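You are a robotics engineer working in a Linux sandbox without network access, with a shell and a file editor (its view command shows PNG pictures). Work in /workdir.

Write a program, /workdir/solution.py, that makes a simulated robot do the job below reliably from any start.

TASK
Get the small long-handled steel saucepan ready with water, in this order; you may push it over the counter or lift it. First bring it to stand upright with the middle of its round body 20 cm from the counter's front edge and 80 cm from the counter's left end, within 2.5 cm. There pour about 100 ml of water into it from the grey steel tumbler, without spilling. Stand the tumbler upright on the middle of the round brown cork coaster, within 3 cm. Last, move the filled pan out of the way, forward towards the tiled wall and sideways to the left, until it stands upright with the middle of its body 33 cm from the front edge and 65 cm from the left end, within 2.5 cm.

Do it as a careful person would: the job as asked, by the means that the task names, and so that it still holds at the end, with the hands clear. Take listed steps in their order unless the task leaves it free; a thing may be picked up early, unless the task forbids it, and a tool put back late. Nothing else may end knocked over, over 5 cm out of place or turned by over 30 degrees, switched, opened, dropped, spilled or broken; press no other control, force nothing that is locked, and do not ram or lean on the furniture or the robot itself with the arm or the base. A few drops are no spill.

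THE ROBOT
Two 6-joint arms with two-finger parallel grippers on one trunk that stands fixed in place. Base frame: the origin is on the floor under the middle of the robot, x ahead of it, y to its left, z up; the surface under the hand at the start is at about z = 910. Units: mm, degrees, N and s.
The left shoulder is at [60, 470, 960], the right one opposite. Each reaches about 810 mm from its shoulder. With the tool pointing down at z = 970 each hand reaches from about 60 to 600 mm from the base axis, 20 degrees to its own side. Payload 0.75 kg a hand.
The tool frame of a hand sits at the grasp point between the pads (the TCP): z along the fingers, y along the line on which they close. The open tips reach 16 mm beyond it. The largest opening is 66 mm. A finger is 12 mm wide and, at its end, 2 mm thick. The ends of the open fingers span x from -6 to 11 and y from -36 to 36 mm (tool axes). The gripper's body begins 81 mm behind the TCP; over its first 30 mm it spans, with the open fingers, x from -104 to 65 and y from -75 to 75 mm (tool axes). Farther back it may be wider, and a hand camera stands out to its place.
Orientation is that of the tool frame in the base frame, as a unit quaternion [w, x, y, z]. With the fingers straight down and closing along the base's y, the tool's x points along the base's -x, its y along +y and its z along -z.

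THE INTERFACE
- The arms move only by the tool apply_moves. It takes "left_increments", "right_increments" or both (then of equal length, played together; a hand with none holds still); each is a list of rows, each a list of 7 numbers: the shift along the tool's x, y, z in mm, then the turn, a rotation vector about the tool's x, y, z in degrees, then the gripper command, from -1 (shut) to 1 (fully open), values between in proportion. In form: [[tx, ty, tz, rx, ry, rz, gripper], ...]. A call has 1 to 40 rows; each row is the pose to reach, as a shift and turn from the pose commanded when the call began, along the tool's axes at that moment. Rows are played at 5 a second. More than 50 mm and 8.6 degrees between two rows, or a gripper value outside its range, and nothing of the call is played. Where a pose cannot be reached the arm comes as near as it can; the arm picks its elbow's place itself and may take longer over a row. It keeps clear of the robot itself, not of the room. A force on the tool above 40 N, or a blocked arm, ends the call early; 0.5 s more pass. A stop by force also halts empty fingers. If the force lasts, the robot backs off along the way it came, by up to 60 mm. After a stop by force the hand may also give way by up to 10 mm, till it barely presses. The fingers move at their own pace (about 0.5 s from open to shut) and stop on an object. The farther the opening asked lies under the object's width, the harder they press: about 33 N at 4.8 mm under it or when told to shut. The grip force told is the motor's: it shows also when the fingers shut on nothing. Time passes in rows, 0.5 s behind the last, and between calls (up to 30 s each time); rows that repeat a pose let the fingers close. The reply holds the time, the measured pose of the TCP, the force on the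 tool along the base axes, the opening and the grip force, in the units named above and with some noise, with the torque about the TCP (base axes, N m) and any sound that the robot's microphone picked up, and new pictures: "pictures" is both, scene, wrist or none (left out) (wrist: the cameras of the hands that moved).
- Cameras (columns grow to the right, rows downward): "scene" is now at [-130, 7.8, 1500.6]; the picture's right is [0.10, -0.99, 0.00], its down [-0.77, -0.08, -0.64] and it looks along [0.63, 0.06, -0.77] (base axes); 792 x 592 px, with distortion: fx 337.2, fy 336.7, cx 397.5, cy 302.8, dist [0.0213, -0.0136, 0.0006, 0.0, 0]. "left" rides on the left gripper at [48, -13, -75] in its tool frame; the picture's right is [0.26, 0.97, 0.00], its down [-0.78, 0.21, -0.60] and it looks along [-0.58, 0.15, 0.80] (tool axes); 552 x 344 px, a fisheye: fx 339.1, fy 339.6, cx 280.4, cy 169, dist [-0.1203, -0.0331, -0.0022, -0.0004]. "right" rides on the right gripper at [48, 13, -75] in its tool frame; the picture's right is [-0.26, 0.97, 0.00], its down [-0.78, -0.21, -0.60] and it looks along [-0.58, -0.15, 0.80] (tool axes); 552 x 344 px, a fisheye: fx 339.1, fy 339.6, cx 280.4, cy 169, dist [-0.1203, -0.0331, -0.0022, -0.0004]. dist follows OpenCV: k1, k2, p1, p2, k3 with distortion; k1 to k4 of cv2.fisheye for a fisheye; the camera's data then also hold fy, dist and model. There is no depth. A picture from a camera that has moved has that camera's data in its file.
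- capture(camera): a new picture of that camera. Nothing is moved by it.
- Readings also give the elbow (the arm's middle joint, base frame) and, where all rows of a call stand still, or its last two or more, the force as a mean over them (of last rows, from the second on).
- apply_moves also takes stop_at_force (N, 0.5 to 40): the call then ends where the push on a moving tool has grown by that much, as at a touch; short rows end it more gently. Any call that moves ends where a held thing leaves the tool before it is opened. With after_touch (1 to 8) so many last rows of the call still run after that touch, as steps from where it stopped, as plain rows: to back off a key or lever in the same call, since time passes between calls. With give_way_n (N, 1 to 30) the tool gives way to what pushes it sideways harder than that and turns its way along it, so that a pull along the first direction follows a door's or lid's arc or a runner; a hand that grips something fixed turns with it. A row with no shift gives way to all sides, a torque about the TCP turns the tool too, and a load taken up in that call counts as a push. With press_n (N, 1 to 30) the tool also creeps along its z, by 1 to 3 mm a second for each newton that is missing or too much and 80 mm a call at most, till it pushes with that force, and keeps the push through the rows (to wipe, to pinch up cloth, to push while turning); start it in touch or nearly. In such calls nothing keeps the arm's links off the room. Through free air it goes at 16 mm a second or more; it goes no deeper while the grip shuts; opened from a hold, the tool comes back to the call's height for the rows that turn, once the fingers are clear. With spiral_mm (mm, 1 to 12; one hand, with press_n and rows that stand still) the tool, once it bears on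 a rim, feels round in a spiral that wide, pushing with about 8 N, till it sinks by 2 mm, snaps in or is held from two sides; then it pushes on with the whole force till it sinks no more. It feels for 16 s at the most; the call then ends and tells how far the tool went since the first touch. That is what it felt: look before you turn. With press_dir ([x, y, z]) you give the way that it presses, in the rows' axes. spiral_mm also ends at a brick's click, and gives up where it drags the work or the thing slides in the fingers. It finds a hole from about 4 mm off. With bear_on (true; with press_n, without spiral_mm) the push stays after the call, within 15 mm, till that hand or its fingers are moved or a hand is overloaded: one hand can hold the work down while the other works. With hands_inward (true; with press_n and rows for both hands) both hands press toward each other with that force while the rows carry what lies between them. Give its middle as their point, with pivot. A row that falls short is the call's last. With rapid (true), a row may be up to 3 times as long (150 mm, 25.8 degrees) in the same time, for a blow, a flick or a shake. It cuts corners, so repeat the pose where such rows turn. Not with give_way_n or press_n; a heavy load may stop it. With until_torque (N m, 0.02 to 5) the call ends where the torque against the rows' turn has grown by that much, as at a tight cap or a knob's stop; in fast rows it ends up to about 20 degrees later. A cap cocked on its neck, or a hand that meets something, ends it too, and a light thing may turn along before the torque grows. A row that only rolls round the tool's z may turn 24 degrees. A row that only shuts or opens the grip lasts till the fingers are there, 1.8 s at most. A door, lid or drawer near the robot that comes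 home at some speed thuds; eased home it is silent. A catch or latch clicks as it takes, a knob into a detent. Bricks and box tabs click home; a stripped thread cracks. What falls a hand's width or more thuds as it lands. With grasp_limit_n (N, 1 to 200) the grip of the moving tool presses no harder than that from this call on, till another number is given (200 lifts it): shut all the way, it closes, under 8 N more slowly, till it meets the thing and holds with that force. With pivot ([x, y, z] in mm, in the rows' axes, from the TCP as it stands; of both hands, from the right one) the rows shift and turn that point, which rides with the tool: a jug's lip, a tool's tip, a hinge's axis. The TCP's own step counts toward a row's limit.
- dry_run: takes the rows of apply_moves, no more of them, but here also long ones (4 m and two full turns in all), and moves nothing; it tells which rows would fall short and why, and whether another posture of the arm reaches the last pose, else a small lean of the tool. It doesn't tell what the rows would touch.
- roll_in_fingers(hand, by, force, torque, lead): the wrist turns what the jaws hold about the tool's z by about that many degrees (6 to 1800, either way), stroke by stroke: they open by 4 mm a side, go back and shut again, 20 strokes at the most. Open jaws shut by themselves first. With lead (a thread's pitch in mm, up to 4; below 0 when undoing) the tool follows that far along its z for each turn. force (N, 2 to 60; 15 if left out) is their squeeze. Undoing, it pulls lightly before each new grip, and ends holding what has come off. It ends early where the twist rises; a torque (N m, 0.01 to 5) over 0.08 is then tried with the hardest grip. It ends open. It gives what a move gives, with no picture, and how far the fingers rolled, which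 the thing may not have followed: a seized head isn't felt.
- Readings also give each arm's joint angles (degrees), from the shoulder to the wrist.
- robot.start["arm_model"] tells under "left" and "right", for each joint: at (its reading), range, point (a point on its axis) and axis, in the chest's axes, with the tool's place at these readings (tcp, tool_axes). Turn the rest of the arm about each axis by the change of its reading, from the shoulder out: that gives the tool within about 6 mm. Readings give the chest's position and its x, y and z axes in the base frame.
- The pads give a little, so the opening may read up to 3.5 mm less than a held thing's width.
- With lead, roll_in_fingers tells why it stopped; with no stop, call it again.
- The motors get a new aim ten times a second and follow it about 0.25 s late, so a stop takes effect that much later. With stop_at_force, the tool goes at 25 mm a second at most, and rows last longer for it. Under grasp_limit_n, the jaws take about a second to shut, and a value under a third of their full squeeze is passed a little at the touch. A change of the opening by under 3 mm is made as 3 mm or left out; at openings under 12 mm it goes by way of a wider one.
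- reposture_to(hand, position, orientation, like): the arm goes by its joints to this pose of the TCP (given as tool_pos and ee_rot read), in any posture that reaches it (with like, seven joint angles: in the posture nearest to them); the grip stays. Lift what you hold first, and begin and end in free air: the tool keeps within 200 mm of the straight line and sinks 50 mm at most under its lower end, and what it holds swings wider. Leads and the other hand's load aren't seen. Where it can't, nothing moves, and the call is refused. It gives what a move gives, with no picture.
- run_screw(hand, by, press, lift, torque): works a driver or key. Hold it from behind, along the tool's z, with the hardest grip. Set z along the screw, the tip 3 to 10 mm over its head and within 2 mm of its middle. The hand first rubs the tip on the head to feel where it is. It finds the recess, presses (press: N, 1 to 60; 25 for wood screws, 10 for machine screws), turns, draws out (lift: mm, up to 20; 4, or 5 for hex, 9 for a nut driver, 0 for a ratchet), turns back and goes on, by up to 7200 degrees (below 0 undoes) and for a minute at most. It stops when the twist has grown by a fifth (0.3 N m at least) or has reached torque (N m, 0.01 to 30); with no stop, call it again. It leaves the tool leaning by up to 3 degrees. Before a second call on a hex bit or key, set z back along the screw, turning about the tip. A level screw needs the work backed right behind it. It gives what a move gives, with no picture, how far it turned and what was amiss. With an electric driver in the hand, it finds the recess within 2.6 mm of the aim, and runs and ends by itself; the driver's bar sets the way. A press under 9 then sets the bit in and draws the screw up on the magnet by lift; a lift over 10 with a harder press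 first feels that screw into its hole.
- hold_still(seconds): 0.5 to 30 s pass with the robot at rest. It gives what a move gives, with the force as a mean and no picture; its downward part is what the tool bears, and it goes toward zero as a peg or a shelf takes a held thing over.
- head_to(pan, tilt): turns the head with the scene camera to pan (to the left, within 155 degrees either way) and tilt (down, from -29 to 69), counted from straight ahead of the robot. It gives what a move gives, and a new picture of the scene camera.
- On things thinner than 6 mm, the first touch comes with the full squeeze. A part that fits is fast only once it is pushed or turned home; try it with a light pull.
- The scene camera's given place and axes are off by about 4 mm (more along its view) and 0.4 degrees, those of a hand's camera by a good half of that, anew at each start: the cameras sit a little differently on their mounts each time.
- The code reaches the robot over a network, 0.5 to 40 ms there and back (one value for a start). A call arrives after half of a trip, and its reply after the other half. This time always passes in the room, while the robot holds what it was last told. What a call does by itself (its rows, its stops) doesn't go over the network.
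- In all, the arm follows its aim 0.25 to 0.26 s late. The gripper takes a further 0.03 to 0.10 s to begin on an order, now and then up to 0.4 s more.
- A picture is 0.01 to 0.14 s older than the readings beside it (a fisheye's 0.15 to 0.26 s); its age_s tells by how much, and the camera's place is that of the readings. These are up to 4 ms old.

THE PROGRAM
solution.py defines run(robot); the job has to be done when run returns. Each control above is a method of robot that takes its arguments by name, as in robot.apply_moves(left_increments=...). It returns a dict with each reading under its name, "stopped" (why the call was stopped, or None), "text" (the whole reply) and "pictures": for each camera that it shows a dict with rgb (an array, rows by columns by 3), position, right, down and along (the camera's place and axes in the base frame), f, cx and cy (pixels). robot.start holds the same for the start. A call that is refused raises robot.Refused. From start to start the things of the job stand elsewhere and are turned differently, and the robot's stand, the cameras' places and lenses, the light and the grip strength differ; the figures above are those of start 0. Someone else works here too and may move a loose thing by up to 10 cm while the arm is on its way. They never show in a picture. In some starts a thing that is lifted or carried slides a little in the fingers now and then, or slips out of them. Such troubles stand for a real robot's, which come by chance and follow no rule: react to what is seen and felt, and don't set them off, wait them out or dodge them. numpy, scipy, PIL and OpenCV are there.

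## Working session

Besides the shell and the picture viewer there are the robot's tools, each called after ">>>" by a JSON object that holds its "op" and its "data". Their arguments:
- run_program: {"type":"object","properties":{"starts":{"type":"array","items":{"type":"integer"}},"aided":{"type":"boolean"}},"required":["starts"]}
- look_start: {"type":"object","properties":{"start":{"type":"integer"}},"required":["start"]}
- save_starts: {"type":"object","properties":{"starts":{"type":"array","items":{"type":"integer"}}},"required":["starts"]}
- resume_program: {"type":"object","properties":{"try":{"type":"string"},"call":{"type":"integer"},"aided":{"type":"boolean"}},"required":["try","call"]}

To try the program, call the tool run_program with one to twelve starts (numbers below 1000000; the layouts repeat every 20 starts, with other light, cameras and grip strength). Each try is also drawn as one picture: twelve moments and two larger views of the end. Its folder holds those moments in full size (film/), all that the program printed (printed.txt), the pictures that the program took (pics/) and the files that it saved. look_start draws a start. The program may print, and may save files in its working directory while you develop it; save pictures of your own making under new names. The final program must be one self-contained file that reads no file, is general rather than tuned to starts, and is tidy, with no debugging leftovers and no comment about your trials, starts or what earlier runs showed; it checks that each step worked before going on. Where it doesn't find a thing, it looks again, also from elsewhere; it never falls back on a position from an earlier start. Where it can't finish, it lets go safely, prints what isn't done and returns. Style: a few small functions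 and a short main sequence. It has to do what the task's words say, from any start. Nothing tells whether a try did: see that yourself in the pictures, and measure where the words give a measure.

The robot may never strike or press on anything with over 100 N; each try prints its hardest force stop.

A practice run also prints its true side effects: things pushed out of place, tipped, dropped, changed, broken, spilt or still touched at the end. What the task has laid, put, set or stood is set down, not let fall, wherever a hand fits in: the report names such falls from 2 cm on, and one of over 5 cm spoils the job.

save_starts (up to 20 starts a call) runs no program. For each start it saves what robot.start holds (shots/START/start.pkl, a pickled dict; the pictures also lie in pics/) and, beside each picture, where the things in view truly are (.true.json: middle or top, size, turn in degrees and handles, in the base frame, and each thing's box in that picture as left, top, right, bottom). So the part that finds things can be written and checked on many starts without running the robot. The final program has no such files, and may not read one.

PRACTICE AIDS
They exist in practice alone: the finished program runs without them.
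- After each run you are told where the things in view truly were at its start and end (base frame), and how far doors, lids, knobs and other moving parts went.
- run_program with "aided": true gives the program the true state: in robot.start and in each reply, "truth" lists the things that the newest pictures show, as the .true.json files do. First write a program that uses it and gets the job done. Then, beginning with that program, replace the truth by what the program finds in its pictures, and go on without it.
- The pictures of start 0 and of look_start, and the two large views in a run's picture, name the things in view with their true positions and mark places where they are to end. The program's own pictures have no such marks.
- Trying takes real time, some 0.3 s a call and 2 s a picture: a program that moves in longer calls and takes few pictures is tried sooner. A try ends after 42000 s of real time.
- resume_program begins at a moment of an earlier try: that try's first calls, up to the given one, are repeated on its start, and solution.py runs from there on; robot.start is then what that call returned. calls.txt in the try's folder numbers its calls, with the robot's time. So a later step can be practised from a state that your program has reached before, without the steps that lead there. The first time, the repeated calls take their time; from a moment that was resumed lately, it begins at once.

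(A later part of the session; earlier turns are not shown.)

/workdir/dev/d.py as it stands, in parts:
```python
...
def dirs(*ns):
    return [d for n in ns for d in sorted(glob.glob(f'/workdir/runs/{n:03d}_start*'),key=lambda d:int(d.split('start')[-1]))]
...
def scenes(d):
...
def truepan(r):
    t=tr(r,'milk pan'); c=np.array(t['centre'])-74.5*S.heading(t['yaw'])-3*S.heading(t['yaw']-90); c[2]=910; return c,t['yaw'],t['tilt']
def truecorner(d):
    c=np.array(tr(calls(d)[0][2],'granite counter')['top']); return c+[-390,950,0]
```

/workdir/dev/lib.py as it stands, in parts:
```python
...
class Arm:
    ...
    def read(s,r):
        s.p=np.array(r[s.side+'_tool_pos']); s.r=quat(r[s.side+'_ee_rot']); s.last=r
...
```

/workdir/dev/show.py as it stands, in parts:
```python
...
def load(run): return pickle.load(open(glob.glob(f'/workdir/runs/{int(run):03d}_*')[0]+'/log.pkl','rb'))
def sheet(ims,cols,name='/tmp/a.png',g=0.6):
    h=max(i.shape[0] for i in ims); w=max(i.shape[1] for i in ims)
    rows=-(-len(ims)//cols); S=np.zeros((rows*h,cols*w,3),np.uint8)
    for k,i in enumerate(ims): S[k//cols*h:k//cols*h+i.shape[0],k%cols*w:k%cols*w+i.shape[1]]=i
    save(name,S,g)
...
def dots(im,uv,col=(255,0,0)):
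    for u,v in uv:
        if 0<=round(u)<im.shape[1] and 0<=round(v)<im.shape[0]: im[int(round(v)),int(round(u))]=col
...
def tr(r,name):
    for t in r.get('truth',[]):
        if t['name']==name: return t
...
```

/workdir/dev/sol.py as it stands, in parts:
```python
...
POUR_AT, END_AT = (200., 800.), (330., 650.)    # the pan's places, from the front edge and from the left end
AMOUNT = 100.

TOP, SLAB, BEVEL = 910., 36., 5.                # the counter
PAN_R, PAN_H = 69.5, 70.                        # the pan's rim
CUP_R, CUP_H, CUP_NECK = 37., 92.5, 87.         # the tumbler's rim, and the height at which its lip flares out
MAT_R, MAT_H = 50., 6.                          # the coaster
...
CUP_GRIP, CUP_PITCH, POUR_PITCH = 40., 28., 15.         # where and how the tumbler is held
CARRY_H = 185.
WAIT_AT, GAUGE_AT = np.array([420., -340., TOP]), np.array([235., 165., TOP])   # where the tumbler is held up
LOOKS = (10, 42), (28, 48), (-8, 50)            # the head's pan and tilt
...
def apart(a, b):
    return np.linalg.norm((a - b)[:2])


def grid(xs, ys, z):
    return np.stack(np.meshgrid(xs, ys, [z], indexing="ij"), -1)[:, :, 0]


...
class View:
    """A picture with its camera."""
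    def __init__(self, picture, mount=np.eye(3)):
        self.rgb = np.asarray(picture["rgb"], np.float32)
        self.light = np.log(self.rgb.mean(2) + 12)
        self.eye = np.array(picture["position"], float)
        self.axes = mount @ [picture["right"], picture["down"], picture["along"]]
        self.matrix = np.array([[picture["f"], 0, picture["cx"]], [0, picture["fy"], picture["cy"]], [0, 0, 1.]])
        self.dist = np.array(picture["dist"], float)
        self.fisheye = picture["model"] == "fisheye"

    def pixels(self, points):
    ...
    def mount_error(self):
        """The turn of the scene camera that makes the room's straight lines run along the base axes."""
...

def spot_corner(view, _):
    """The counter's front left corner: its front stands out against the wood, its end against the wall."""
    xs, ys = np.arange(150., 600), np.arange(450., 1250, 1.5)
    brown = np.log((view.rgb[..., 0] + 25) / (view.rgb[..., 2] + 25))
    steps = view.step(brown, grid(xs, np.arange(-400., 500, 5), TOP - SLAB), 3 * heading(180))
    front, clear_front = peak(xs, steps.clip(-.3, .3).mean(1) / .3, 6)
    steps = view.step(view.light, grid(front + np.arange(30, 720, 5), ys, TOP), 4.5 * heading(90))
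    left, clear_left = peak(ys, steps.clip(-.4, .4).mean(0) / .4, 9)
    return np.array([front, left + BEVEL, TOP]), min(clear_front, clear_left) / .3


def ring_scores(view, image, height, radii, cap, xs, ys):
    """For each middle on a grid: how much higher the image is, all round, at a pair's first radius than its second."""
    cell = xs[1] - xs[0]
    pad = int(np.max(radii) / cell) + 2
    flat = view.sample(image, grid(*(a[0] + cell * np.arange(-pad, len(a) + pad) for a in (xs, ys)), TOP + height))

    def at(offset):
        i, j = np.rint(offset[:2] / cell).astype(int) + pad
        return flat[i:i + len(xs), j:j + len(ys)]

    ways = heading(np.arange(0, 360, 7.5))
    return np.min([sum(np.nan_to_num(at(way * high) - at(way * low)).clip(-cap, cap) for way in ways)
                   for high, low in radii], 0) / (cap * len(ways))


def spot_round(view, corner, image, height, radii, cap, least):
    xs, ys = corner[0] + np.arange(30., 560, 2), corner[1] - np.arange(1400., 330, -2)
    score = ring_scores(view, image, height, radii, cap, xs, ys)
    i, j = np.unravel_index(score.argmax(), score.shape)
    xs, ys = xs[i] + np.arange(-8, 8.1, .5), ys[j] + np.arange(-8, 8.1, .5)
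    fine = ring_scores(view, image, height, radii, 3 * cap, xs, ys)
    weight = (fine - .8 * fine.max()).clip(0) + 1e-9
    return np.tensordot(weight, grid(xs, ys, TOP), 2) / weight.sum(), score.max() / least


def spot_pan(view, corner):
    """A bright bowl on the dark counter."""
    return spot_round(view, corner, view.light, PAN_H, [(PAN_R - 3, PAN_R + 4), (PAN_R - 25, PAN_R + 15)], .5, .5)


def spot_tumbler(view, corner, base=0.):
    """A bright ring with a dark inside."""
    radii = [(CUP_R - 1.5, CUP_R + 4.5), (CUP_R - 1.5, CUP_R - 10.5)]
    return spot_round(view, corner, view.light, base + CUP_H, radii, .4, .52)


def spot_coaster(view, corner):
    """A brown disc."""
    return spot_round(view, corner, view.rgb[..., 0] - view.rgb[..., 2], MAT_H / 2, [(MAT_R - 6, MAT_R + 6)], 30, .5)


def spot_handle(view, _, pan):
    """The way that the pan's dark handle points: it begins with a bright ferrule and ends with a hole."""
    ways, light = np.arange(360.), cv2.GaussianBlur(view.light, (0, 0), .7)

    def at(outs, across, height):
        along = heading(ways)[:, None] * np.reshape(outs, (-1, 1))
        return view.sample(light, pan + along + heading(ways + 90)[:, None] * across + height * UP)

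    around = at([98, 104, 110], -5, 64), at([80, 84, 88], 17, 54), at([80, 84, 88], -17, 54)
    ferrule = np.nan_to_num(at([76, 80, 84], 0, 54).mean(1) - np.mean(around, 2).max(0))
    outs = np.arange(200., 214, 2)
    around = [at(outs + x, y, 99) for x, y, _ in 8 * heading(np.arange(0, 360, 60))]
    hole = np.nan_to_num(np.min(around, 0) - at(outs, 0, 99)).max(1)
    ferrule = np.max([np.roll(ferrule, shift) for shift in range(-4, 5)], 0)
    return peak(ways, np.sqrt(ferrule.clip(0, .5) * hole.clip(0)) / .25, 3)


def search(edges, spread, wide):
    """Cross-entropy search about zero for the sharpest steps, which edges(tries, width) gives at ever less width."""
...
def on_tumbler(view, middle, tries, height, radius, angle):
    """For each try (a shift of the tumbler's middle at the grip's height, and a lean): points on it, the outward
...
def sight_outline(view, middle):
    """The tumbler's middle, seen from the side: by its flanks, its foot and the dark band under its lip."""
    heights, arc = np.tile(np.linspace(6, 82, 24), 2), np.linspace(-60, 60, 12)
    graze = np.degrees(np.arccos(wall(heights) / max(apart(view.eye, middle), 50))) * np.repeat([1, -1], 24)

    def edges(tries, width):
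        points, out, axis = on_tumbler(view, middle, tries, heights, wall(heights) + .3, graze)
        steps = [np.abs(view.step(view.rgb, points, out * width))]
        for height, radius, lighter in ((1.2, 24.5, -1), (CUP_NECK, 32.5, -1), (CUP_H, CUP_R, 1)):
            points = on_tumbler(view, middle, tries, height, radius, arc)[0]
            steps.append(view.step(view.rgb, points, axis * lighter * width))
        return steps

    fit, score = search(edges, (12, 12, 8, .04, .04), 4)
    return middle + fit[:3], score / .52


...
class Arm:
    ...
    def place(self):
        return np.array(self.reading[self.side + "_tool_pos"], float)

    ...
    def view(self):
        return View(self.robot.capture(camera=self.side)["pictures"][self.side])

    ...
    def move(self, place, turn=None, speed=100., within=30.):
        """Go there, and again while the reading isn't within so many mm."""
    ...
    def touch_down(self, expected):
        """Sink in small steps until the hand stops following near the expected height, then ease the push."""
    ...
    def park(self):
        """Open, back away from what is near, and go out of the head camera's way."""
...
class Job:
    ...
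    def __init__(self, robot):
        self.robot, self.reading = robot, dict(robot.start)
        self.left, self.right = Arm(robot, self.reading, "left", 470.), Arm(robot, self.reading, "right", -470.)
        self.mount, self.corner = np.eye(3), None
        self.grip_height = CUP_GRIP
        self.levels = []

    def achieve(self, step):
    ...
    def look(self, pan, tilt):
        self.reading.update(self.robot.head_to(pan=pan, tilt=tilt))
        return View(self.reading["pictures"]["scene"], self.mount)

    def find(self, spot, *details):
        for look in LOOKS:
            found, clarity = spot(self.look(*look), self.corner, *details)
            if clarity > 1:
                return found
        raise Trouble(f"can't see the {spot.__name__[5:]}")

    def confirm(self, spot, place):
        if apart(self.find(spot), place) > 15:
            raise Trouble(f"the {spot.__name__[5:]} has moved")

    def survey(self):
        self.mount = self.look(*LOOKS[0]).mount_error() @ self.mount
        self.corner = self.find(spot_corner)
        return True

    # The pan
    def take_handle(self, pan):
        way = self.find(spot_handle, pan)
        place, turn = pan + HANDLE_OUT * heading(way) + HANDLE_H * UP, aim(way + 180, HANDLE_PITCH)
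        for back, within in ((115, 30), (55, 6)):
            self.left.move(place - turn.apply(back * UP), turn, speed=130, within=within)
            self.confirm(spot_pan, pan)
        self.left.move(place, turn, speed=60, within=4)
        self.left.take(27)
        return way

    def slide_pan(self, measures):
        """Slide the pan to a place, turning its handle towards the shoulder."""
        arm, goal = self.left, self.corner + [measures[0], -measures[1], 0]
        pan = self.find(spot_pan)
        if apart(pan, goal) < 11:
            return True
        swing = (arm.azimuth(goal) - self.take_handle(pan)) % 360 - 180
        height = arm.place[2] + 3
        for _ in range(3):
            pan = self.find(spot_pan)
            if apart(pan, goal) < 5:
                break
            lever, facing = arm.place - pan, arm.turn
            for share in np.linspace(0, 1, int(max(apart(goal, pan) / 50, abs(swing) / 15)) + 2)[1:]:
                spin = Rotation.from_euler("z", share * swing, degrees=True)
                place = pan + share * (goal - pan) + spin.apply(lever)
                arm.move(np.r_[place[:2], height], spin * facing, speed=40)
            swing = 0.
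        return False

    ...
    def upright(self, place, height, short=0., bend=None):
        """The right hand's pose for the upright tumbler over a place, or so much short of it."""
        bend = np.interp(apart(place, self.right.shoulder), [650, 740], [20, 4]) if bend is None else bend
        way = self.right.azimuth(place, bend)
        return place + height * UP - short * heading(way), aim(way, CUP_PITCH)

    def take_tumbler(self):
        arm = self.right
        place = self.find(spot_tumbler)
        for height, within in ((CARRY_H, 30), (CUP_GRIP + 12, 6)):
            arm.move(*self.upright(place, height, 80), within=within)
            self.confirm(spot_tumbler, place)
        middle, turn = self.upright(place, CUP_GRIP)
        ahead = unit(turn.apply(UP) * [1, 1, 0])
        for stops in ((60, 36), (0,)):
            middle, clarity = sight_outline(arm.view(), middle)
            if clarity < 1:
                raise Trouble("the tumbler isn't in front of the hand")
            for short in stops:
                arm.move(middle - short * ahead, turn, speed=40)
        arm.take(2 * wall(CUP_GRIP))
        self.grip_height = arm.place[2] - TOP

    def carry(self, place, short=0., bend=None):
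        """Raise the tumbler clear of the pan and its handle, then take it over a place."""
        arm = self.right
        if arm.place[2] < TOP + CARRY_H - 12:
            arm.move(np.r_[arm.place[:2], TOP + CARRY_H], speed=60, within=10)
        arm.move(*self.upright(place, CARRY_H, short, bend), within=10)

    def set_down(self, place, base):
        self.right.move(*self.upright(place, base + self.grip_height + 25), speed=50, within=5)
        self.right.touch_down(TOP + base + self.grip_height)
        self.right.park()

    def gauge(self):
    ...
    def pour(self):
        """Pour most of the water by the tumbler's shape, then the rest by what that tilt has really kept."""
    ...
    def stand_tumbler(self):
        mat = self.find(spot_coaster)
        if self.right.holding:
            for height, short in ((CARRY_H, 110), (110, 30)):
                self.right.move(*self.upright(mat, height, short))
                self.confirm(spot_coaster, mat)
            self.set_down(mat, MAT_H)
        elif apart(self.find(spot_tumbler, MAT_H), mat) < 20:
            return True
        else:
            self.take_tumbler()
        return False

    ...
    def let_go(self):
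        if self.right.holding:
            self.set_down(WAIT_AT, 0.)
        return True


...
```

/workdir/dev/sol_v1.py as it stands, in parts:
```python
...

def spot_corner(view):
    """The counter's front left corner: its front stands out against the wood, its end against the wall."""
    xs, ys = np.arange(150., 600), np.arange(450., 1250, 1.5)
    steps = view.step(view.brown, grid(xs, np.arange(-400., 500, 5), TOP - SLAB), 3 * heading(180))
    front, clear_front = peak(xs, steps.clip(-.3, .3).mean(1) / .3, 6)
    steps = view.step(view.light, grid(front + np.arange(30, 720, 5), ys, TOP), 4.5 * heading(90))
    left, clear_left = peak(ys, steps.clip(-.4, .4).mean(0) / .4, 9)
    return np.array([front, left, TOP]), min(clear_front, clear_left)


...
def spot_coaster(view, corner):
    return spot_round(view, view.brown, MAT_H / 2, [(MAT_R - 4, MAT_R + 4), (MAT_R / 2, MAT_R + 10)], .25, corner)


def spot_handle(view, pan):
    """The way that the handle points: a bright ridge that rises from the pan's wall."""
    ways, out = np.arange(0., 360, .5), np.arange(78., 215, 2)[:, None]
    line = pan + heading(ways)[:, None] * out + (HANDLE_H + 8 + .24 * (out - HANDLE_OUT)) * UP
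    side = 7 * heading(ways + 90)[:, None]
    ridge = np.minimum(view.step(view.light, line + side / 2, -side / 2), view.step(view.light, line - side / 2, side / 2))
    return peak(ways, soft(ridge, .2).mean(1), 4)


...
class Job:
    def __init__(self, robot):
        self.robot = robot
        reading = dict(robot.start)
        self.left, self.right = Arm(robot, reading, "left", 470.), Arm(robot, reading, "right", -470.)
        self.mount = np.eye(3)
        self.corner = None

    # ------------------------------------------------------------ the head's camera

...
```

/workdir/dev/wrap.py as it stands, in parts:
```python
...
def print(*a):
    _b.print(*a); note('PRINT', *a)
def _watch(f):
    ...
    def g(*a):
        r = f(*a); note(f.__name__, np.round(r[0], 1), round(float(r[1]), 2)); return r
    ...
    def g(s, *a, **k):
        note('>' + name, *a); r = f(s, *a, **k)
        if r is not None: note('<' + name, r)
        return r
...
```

```bash
cd /workdir/dev; sed -i "s/_b.print(\*a); note('PRINT', \*a)/_b.print(*a); note('PRINT', *map(str, a))/" wrap.py
cat > ev.py <<'E'
"summary of tries from out.txt (aided tries give true errors)"
import sys,re,glob,json,numpy as np
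np.set_printoptions(precision=0,suppress=True,linewidth=220)
LAY={0:(280,850),1:(230,900),2:(230,800),3:(230,800),4:(230,900),5:(280,850),6:(280,750),7:(280,950),8:(230,800),9:(230,700),10:(280,750),11:(230,700),12:(230,800),13:(330,700),14:(230,700),15:(230,850),16:(230,700),17:(230,950),18:(280,950),19:(330,700)}
def vec(l,k):
    m=re.search(r' '+k+r'=(\[[^\]]*\])',l); return np.array(json.loads(m.group(1)),float) if m else None
def summary(d):
    s=int(d.split('start')[-1]); f,l=LAY[s%20]; T=open(d+'/out.txt').read().splitlines()
    cl={}; o=[]; P=C=M=None; pour=[]; g=[]; tl=[]; F=0; ev=[]; corner=None; lean=[]
    for i,x in enumerate(T):
        m=re.match(r'   ## (s[pi]\w+) (.*) ([-\d.]+)$',x)
        if m:
            cl.setdefault(m.group(1)[5:].strip('_'),[]).append(float(m.group(3)))
            if m.group(1)=='spot_corner': corner=np.array(m.group(2).strip('[]').split(),float)[:2]-[f,l]
        for k in 'PTM':
            v=vec(x,k)
            if v is not None:
                if k=='P':P=v
                if k=='T':C=v
                if k=='M':M=v
        m=re.search(r' F=(\d+)',x); F=max(F,int(m.group(1))) if m else F
        if '<tip' in x: tl.append(round(float(x.split()[-1])))
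        if '>gauge' in x and P is not None: pour.append(P[:2]-[f+200,l-800])
        if '<gauge' in x:
            g.append(round(float(x.split()[-1]))); m=re.search(r'T=\S+ t(\d+)',T[i-2]); lean.append(m and int(m.group(1)))
        if 'STOP' in x or '!!' in x: ev.append(x[:4]+x[x.find('STOP' if 'STOP' in x else '!!'):][:70])
        if 'Trouble' in x or 'Error' in x or 'Not done' in x: ev.append(x.replace('   ## PRINT ',''))
    o=f'{s:3d} corner {corner}'
    if P is not None: o+=f' pan1 {pour and pour[-1]} pan2 {P[:2]-[f+330,l-650]} cup {(C-M)[:2]} lean {lean}'
    o+=f' ml {g} = {g and g[0]-g[-1]} tilt {tl} F{F} '+' '.join(f'{k[:3]}{min(v):.2f}' for k,v in cl.items())
    print(o)
    for e in ev[:8]: print('       ',e)
for n in sys.argv[1:]:
    for d in sorted(glob.glob(f'/workdir/runs/{int(n):03d}_start*'),key=lambda d:int(d.split('start')[-1])): summary(d)
E
python ev.py 13; grep -m4 spot_tumbler ../runs/013_start12/out.txt; ls ../runs/013_start12/pics | head -8; python - <<'E'
import cv2,glob
f=sorted(glob.glob('/workdir/runs/013_start12/pics/*scene*.png'))
im=cv2.imread(f[2]); cv2.imwrite('/tmp/a.png',cv2.resize(im[240:400,500:700],None,fx=4,fy=4,interpolation=cv2.INTER_CUBIC))
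E
```

```text
  2 corner [-3.  3.] pan1 [ 3. -4.] pan2 [-6.  0.] cup [-1. 15.] lean [3, 1, 1] ml [147, 61, 46] = 101 tilt [66, 70] F26 cor2.68 tum1.52 out1.06 pan1.69 han1.79 lev1.36 coa1.63
  4 corner [ 2. 10.] pan1 [-2.  2.] pan2 [-3.  2.] cup [7. 8.] lean [2, 2, 2] ml [146, 56, 40] = 106 tilt [66, 68] F23 cor1.98 tum1.43 out1.25 pan1.43 han1.86 lev1.24 coa1.76
        Trouble: the pan has moved
  9 corner [-1.  8.] pan1 [-1. 13.] pan2 [-9. 10.] cup [15. -1.] lean [1, 0, 0] ml [142, 58, 43] = 99 tilt [67, 72] F26 cor2.90 tum1.52 out1.34 pan1.73 han2.02 lev1.42 coa1.85
 11 corner [-1.  2.] pan1 [-2. -1.] pan2 [-5.  3.] cup [ 9. -8.] lean [4, 5, 5] ml [152, 82, 45] = 107 tilt [65, 73] F26 cor2.59 tum1.48 out1.28 pan1.80 han2.14 lev1.39 coa1.74
 12 corner [3. 2.] pan1 [] pan2 [-264.   30.] cup [-145.    5.] lean [] ml [] = [] tilt [] F15 cor2.59 tum0.74
        Trouble: can't see the tumbler
        Trouble: can't see the tumbler
        Trouble: can't see the tumbler
        Trouble: can't see the tumbler
        Trouble: can't see the tumbler
        Trouble: can't see the tumbler
        Trouble: can't see the tumbler
        Trouble: can't see the tumbler
 16 corner [6. 4.] pan1 [-1.  4.] pan2 [-2.  4.] cup [ -1. -13.] lean [4, 5, 6] ml [158, 84, 59] = 99 tilt [63, 70] F27 cor2.66 tum1.56 out1.09 pan1.72 han2.08 lev1.21 coa1.68
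 17 corner [ 1. 12.] pan1 [-1. 12.] pan2 [-7.  8.] cup [10. -2.] lean [4, 3, 6] ml [130, 54, 27] = 103 tilt [70, 78] F26 cor1.89 tum0.99 out1.32 pan1.60 han1.82 lev1.33 coa1.73
        Trouble: the pan has moved
 19 corner [ 2. -1.] pan1 [-4. -5.] pan2 [-3. -1.] cup [ 9. -3.] lean [1, 0, 1] ml [130, 49, 25] = 105 tilt [70, 76] F26 cor2.91 tum1.27 out1.32 pan1.05 han1.98 lev1.33 coa1.78
   ## spot_tumbler [ 488.9 -237.9  910. ] 0.97
   ## spot_tumbler [ 488.4 -237.1  910. ] 0.89
   ## spot_tumbler [ 488.6 -238.1  910. ] 0.84
   ## spot_tumbler [ 488.9 -238.1  910. ] 0.84
000_left.json
000_left.png
000_right.json
000_right.png
000_scene.json
000_scene.png
004_scene.json
004_scene.png
```

View /tmp/a.png

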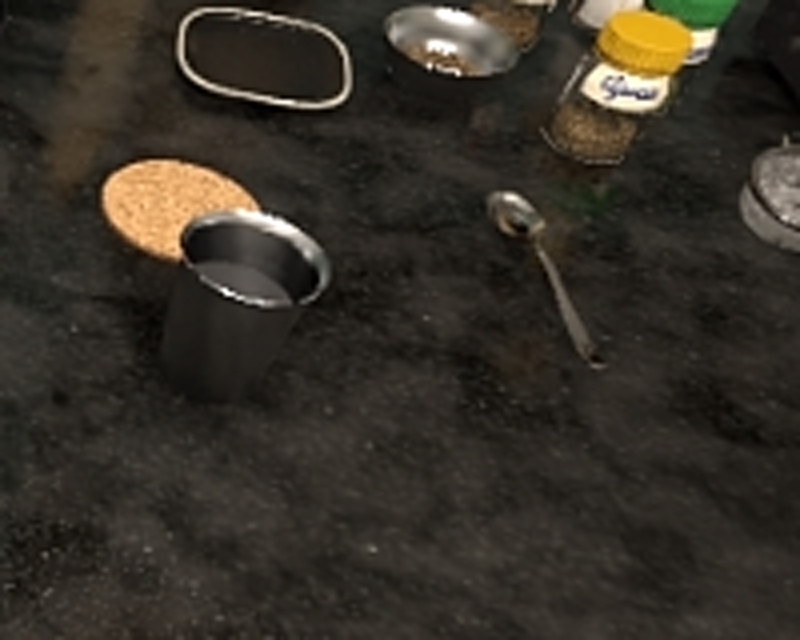

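```bash
cd /workdir/dev; for s in 4 17; do echo == $s; grep -B9 -A1 "has moved" ../runs/013_start$s/out.txt | cut -c1-140; done; echo; grep -B2 "spot_tumbler.* 0.99" ../runs/013_start17/out.txt| cut -c1-140;  grep -B3 "spot_pan.* 1.[0-2]" ../runs/013_start19/out.txt| cut -c1-140; grep sight_outline ../runs/013_start{2,16}/out.txt; grep -A22 ">set_down" ../runs/013_start2/out.txt | cut -c1-140
```

```text
== 4
   ## >take_handle [330.1 158.7 910. ]
 20 head_ P=[328,156,959] y90 t0 T=[421,-337,1104] t0 M=[664,-121,913]
   ## spot_handle 89.9 2.2
 21 apply t=37 l n=22 p=[328,348,1091] q=[8,-17,106,24,87,-82] F=5 op=65.9
 22 head_ P=[328,156,959] y90 t0 T=[421,-337,1104] t0 M=[664,-121,913]
   ## spot_pan [330.1 158.7 910. ] 1.71
 23 apply t=40 l n=4 p=[332,321,1033] q=[14,-14,114,25,75,-82] F=7 op=65.9
 24 head_ P=[343,210,959] y90 t0 T=[420,-337,1104] t0 M=[664,-121,913]
   ## spot_pan [345.3 213.2 910. ] 1.69
   ## PRINT Trouble: the pan has moved
 25 apply t=44 l n=12 p=[333,363,1122] q=[5,-15,98,25,96,-83] F=8 op=65.9
== 17
   ## >slide_pan (200.0, 800.0)
 19 head_ P=[355,178,959] y90 t0 T=[424,-342,1110] t5 M=[652,-100,913]
   ## spot_pan [358.1 180.7 910. ] 1.75
   ## >take_handle [358.1 180.7 910. ]
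 20 head_ P=[355,178,959] y90 t0 T=[424,-342,1109] t5 M=[652,-100,913]
   ## spot_handle 89.8 1.82
 21 apply t=40 l n=22 p=[355,370,1086] q=[3,-12,102,25,89,-87] F=14 op=66.0
 22 head_ P=[368,251,959] y89 t0 T=[423,-342,1109] t6 M=[652,-100,913]
   ## spot_pan [371.1 253.6 910. ] 1.72
   ## PRINT Trouble: the pan has moved
 23 apply t=46 l n=22 p=[265,470,1165] q=[0,-25,94,1,112,-1] F=8 op=66.0

   ## spot_coaster [ 657.4 -101.7  910. ] 1.73
100 head_ P=[429,162,959] y142 t0 T=[662,-102,963] t0 M=[652,-100,913]
   ## spot_tumbler [ 665.9 -103.8  910. ] 0.99
108 apply t=212 l n=5 p=[524,108,978] q=[38,32,63,0,61,-1] F=9 op=26.0
109 apply t=213 l n=5 p=[547,128,991] q=[35,32,61,0,61,0] F=16 op=26.0
110 head_ P=[661,48,970] y144 t5 T=[714,-294,963] t0 M=[705,-291,913]
   ## spot_pan [663.4  51.9 910. ] 1.05
../runs/013_start2/out.txt:   ## sight_outline [ 357.4 -256.2  946.9] 1.27
../runs/013_start2/out.txt:   ## sight_outline [ 353.7 -254.9  946.3] 1.06
../runs/013_start16/out.txt:   ## sight_outline [ 413.8 -214.6  957. ] 1.09
../runs/013_start16/out.txt:   ## sight_outline [ 415.9 -215.1  956.3] 1.27
   ## >set_down [ 635.3 -159.4  910. ] 6.0
 81 apply t=165 r n=7 p=[636,-157,977] q=[24,32,80,67,18,-74] F=19 op=59.0
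 82 apply t=166 r n=2 p=[637,-157,976] q=[24,32,80,69,18,-77] F=7 op=59.0
 83 apply t=167 r n=2 p=[638,-156,973] q=[24,32,80,71,18,-79] F=6 op=59.0
 84 apply t=168 r n=2 p=[638,-156,970] q=[24,33,81,73,18,-81] F=5 op=59.0
 85 apply t=169 r n=2 p=[639,-156,964] q=[24,33,81,75,17,-84] F=5 op=59.0
 86 apply t=170 r n=2 p=[638,-156,959] q=[24,34,81,78,17,-86] F=5 op=59.0
 87 apply t=171 r n=2 p=[638,-156,957] q=[24,34,82,80,17,-89] F=7 op=59.0
 88 apply t=172 r n=2 p=[638,-155,956] q=[24,34,82,83,17,-91] F=7 op=59.0
 89 apply t=172 r n=2 p=[638,-156,957] q=[24,34,82,80,17,-88] F=4 op=59.0
 90 apply t=175 r n=6 p=[637,-156,957] q=[24,34,82,80,17,-89] F=4 op=66.0
 91 apply t=178 r n=12 p=[574,-216,992] q=[19,17,101,82,20,-93] F=15 op=66.0
 92 apply t=182 r n=17 p=[255,-471,1172] q=[-1,-27,94,1,112,-1] F=8 op=66.0
   ## <stand_tumbler False
   ## >stand_tumbler
 93 head_ P=[433,-4,959] y129 t0 T=[639,-150,963] t0 M=[640,-165,913]
   ## spot_coaster [ 632.9 -159.   910. ] 1.63
 94 head_ P=[433,-4,959] y129 t0 T=[639,-150,963] t0 M=[640,-165,913]
   ## spot_tumbler [ 629.9 -143.6  910. ] 1.52
   ## <stand_tumbler True
   ## >slide_pan (330.0, 650.0)
 95 head_ P=[433,-4,959] y129 t0 T=[639,-150,963] t0 M=[640,-165,913]
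   ## spot_pan [428.    1.7 910. ] 1.89
```

```bash
cd /workdir/dev; python - <<'E'
import re
s=open('sol.py').read()
s=s.replace("""        self.light = np.log(self.rgb.mean(2) + 12)
""","""        self.brown = self.rgb[..., 0] - self.rgb[..., 2]
        self.light = np.log((self.rgb.mean(2) - 2 * (self.brown - 40).clip(0)).clip(30 * (self.brown > 40)) + 12)
""")
s=s.replace("view.rgb[..., 0] - view.rgb[..., 2], MAT_H / 2","view.brown, MAT_H / 2")
open('sol.py','w').write(s)
E
cat > c3.py <<'E'
from d import *
import sol as S, sys
from sol import *
import pickle
def two(view,corner,image,height,radii,cap,least):
    xs, ys = corner[0] + np.arange(30., 560, 2), corner[1] - np.arange(1400., 330, -2)
    sc=ring_scores(view,image,height,radii,cap,xs,ys); G=grid(xs,ys,TOP)
    near=np.linalg.norm((G-two.t)[...,:2],axis=2); o=np.where(near>45,sc,-1); w=G.reshape(-1,3)[o.argmax()]
    return sc[near<30].max(),o.max(),w[0]-corner[0],corner[1]-w[1]
S.spot_round=two
for d in dirs(*map(int,sys.argv[1:])):
    try: SC=list(scenes(d))
    except Exception: continue
    K=truecorner(d); o=d.split('start')[-1]; R={'pan':[],'cup':[],'mat':[]}
    for j,(i,v,r,last) in enumerate(SC):
        t=tr(r,'steel tumbler')
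        if t and last['right_opening']>65 and (j<4 or j>len(SC)-10): two.t=np.array(t['centre']); R['cup'].append(spot_tumbler(v,K,t['centre'][2]-957))
        if j%3==0 and tr(r,'milk pan'): two.t=truepan(r)[0]; R['pan'].append(spot_pan(v,K))
        if j%4==0 and tr(r,'coaster'): two.t=np.array(tr(r,'coaster')['centre']); R['mat'].append(spot_coaster(v,K))
    for k,a in R.items():
        a=np.array(a); b=a[a[:,1].argmax()]; o+=f' | {k} {a[:,0].min():.2f} false {b[1]:.2f}@{b[2]:.0f},{b[3]:.0f} margin {(a[:,0]-a[:,1]).min():.2f}'
    print(o)
E
python c3.py 9 10 13
python - <<'E'
from d import *
from sol import *
import json
p=json.load(open('/workdir/runs/013_start12/pics/004_scene.json')); p['rgb']=cv2.imread('/workdir/runs/013_start12/pics/004_scene.png')[...,::-1]
v=View(p); v=View(p,v.mount_error()); print(spot_tumbler(v,np.array([230,800,910.])))
ims=[]
for d in dirs(13):
    if d.endswith(('t2','t16')):
        L=pickle.load(open(d+'/log.pkl','rb'))
        for i,(n,k,r) in enumerate(L):
            if n=='capture' and k['camera']=='right':
                v=View(r['pictures']['right']); m=L[i+1][1][1]; im=np.array(r['pictures']['right']['rgb'])
                for h,rad,a in ((1.2,24.5,60),(CUP_H,CUP_R,90),(40,30,90)): dots(im,v.pixels(on_tumbler(v,m,np.zeros((1,5)),h,rad,np.linspace(-a,a,25))[0])[0])
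                ims.append(im)
sheet(ims,2)
E
```

```text
0 | pan 0.61 false 0.42@440,852 margin 0.19 | cup 0.75 false 0.39@464,1100 margin 0.36 | mat 0.07 false 0.38@544,720 margin -0.30
1 | pan 0.78 false 0.48@280,464 margin 0.30 | cup 0.69 false 0.39@442,1100 margin 0.32 | mat 0.02 false 0.43@546,720 margin -0.41
5 | pan 0.80 false 0.46@432,888 margin 0.33 | cup 0.77 false 0.39@368,484 margin 0.37 | mat 0.21 false 0.45@534,730 margin -0.22
7 | pan 0.72 false 0.42@520,1210 margin 0.33 | cup 0.59 false 0.35@432,1112 margin 0.25 | mat 0.62 false 0.44@476,684 margin 0.27
8 | pan 0.72 false 0.51@276,452 margin 0.21 | cup 0.74 false 0.40@522,1322 margin 0.36 | mat 0.30 false 0.44@544,724 margin -0.13
11 | pan 0.58 false 0.41@548,848 margin 0.19 | cup 0.21 false 0.38@426,662 margin -0.17 | mat 0.24 false 0.42@540,722 margin -0.16
13 | pan 0.63 false 0.45@358,462 margin 0.18 | cup 0.56 false 0.46@456,728 margin 0.13 | mat 0.19 false 0.40@550,728 margin -0.21
15 | pan 0.72 false 0.40@512,1236 margin 0.35 | cup 0.77 false 0.35@442,1062 margin 0.43 | mat 0.21 false 0.40@538,720 margin -0.19
18 | pan 0.69 false 0.41@496,712 margin 0.32 | cup 0.69 false 0.36@432,1108 margin 0.33 | mat 0.31 false 0.39@488,730 margin -0.04
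2 | pan 0.86 false 0.47@270,474 margin 0.39 | cup 0.80 false 0.40@520,1316 margin 0.42 | mat 0.12 false 0.41@534,718 margin -0.28
9 | pan 0.87 false 0.44@558,856 margin 0.44 | cup 0.74 false 0.40@450,726 margin 0.34 | mat 0.28 false 0.43@520,672 margin -0.14
11 | pan 0.89 false 0.42@270,444 margin 0.49 | cup 0.80 false 0.37@424,662 margin 0.43 | mat 0.33 false 0.40@540,722 margin -0.05
16 | pan 0.87 false 0.45@278,442 margin 0.45 | cup 0.81 false 0.41@432,662 margin 0.41 | mat 0.56 false 0.43@522,666 margin 0.13
19 | pan 0.87 false 0.48@366,1202 margin 0.40 | cup 0.65 false 0.47@442,722 margin 0.20 | mat 0.89 false 0.40@546,724 margin 0.50
(array([ 488.2, -236.6,  910. ]), np.float64(1.5034199722789225))
```

View /tmp/a.png

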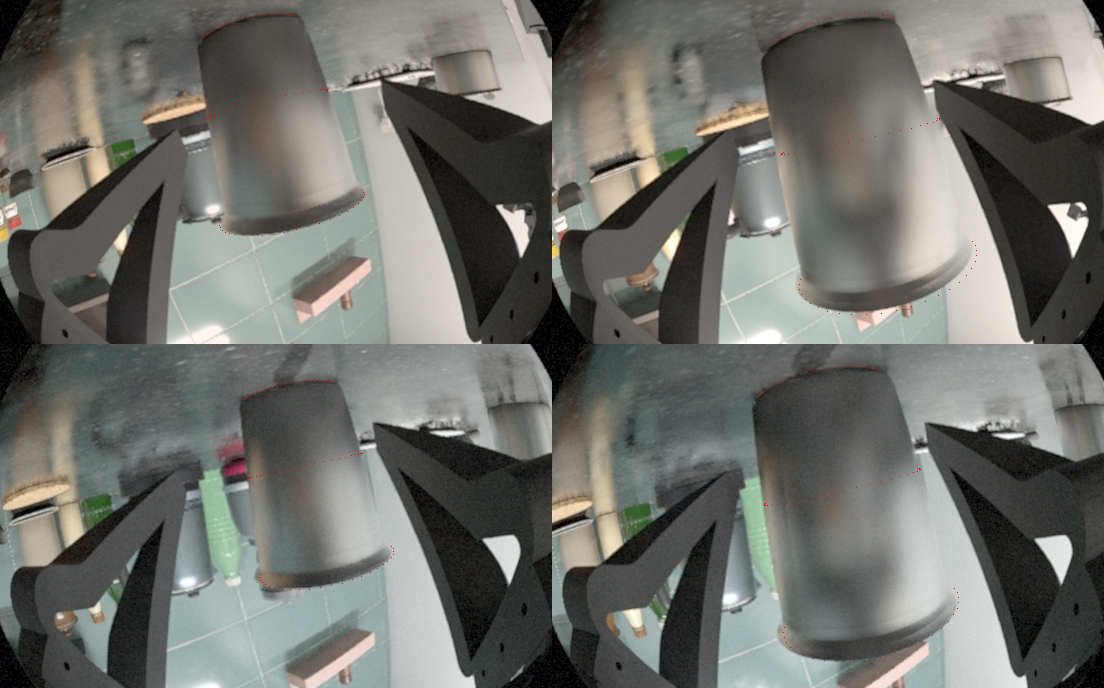

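```bash
cd /workdir/dev; python - <<'E'
import re,glob,json,numpy as np
from ev import vec
for d in sorted(glob.glob('/workdir/runs/013_*'))+sorted(glob.glob('/workdir/runs/010_*')):
    T=open(d+'/out.txt').read().splitlines()
    g=lambda k:[np.array(re.search(r'\[(.*)\]',x).group(1).split(),float) for x in T if k in x]
    try:
        if '013' in d: b=g('sight_outline')[1]-g('spot_tumbler')[0]
        else: b=g('## outline')[1]
    except IndexError: continue
    C=[vec(x.replace(', ',','),'T') for x in T if ' T=' in x][-1]
    if '013' in d: M=[vec(x,'M') for x in T if ' M=' in x][-1]; e=(C-M)[:2]; print(d[-7:],'bias',b[:2],'err',e,'with',e+b[:2])
E
```

```text
start11 bias [ 6. 11.] err [ 9. -8.] with [15.  3.]
start16 bias [7. 9.] err [ -1. -13.] with [ 6. -4.]
start17 bias [-10.  -2.] err [10. -2.] with [ 0. -4.]
start19 bias [-8.  5.] err [ 9. -3.] with [1. 2.]
_start2 bias [  3. -13.] err [-1. 15.] with [2. 2.]
_start4 bias [-0. -6.] err [7. 8.] with [6. 2.]
_start9 bias [-6.  1.] err [15. -1.] with [ 9. -0.]
```

```bash
cd /workdir/dev; python - <<'E'
s=open('sol.py').read()
def rep(a,b,n=1):
    global s
    assert s.count(a)>=1,a
    s=s.replace(a,b)
rep("np.array([420., -340., TOP])","np.array([440., -470., TOP])")
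rep('''def grid(xs''','''def around(place):
    """The area in which to look for a thing that was at this place."""
    return place + [[-130, -130, 0], [130, 130, 0]]


def grid(xs''')
rep('''def ring_scores(view, image, height, radii, cap, xs, ys):''','''def ring_scores(view, image, radii, cap, xs, ys, z):''')
rep('''for a in (xs, ys)), TOP + height))''','''for a in (xs, ys)), z))''')
a=s.index('def spot_round'); b=s.index('def spot_handle')
s=s[:a]+'''def spot_round(view, area, image, height, radii, cap, least):
    (x0, y0, z), (x1, y1, _) = area
    xs, ys = np.arange(x0, x1, 2.), np.arange(y0, y1, 2.)
    score = ring_scores(view, image, radii, cap, xs, ys, z + height)
    i, j = np.unravel_index(score.argmax(), score.shape)
    xs, ys = xs[i] + np.arange(-8, 8.1, .5), ys[j] + np.arange(-8, 8.1, .5)
    fine = ring_scores(view, image, radii, 3 * cap, xs, ys, z + height)
    weight = (fine - .8 * fine.max()).clip(0) + 1e-9
    return np.tensordot(weight, grid(xs, ys, z), 2) / weight.sum(), score.max() / least


def spot_pan(view, area):
    """A bright bowl on the dark counter."""
    return spot_round(view, area, view.light, PAN_H, [(PAN_R - 3, PAN_R + 4), (PAN_R - 25, PAN_R + 15)], .5, .48)


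def spot_tumbler(view, area):
    """A bright ring with a dark inside."""
    return spot_round(view, area, view.light, CUP_H, [(CUP_R - 2, CUP_R + 4.5), (CUP_R - 2, CUP_R - 10.5)], .4, .43)


def spot_coaster(view, area):
    """A brown disc."""
    return spot_round(view, area, view.brown, -MAT_H / 2, [(MAT_R - 6, MAT_R + 6)], 30, .48)


'''+s[b:]
rep("def spot_corner(view, _):","def spot_corner(view):")
rep("def spot_handle(view, _, pan):","def spot_handle(view, pan):")
rep("    around = at([98","    beside = at([98"); rep("np.mean(around, 2)","np.mean(beside, 2)"); rep("    around = [at(outs","    beside = [at(outs"); rep("np.min(around, 0)","np.min(beside, 0)")
rep("score / .52","score / .45")
rep("spot(self.look(*look), self.corner, *details)","spot(self.look(*look), *where)"); rep("def find(self, spot, *details):","def find(self, spot, *where):")
rep("apart(self.find(spot), place) > 15","apart(self.find(spot, around(place)), place) > 15")
rep('''        self.mount, self.corner = np.eye(3), None
        self.grip_height = CUP_GRIP
''','''        self.mount = np.eye(3)
        self.corner = self.worktop = self.cup_area = None
        self.hold = None                        # from the tumbler's place, as seen, to the TCP, as read
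''')
rep("        self.levels = []\n","        self.levels = []                        # of the water in the tumbler\n")
rep('''        self.corner = self.find(spot_corner)
''','''        self.corner = self.find(spot_corner)
        self.worktop = self.cup_area = np.array([self.measured(30, 1400), self.measured(420, 330)])
''')
rep('''    def survey(self):''','''    def measured(self, from_front, from_left):
        return self.corner + [from_front, -from_left, 0]

    def survey(self):''')
rep("self.corner + [measures[0], -measures[1], 0]\n        pan = self.find(spot_pan)","self.measured(*measures)\n        pan = self.find(spot_pan, self.worktop)")
rep('''            pan = self.find(spot_pan)
            if apart(pan, goal) < 5:''','''            pan = self.find(spot_pan, around(pan))
            if apart(pan, goal) < 5:''')
rep('''spin * facing, speed=40)
            swing = 0.''','''spin * facing, speed=40, within=30 if share < 1 else 5)
            pan, swing = goal, 0.''')
rep("height = arm.place[2] + 3","height = arm.place[2] + 1")
rep("for back, within in ((115, 30), (55, 6)):","for back, within in ((115, 30), (55, 6), (28, 6)):")
rep("place = self.find(spot_tumbler)\n","place = self.find(spot_tumbler, self.cup_area)\n")
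rep("self.grip_height = arm.place[2] - TOP","self.hold = arm.place - place")
rep('''    def set_down(self, place, base):
        self.right.move(*self.upright(place, base + self.grip_height + 25), speed=50, within=5)
        self.right.touch_down(TOP + base + self.grip_height)
        self.right.park()
''','''    def set_down(self, place):
        self.right.move(*self.upright(place + self.hold, 25), speed=50, within=5)
        self.right.touch_down((place + self.hold)[2])
        self.cup_area = around(place)
        self.right.park()
''')
rep('''        pan = self.find(spot_pan)
        kept''','''        pan = self.find(spot_pan, self.worktop)
        kept''')
rep("mat = self.find(spot_coaster)","mat = self.find(spot_coaster, self.worktop + [[0, 0, MAT_H], [140, 0, MAT_H]])")
rep("self.set_down(mat, MAT_H)","self.set_down(mat)"); rep("self.find(spot_tumbler, MAT_H)","self.find(spot_tumbler, self.cup_area)")
rep("            self.set_down(WAIT_AT, 0.)","            self.carry(self.measured(*SPARE_AT))\n            self.set_down(self.measured(*SPARE_AT))")
rep("AMOUNT = 100.\n","SPARE_AT = 130., 1080.                          # a place for the tumbler if the job can't be finished\nAMOUNT = 100.\n")
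rep('''    def carry(self, place, short=0., bend=None):''','''    def carry(self, place, bend=None):''')
rep("arm.move(*self.upright(place, CARRY_H, short, bend), within=10)","arm.move(*self.upright(place, CARRY_H, bend=bend), within=10)")
open('sol.py','w').write(s)
E
cd ..; cat dev/sol.py dev/wrap.py > solution.py; python -m pyflakes dev/sol.py 2>/dev/null; python -c "import ast;ast.parse(open('solution.py').read())"
```

```text
(no output)
```

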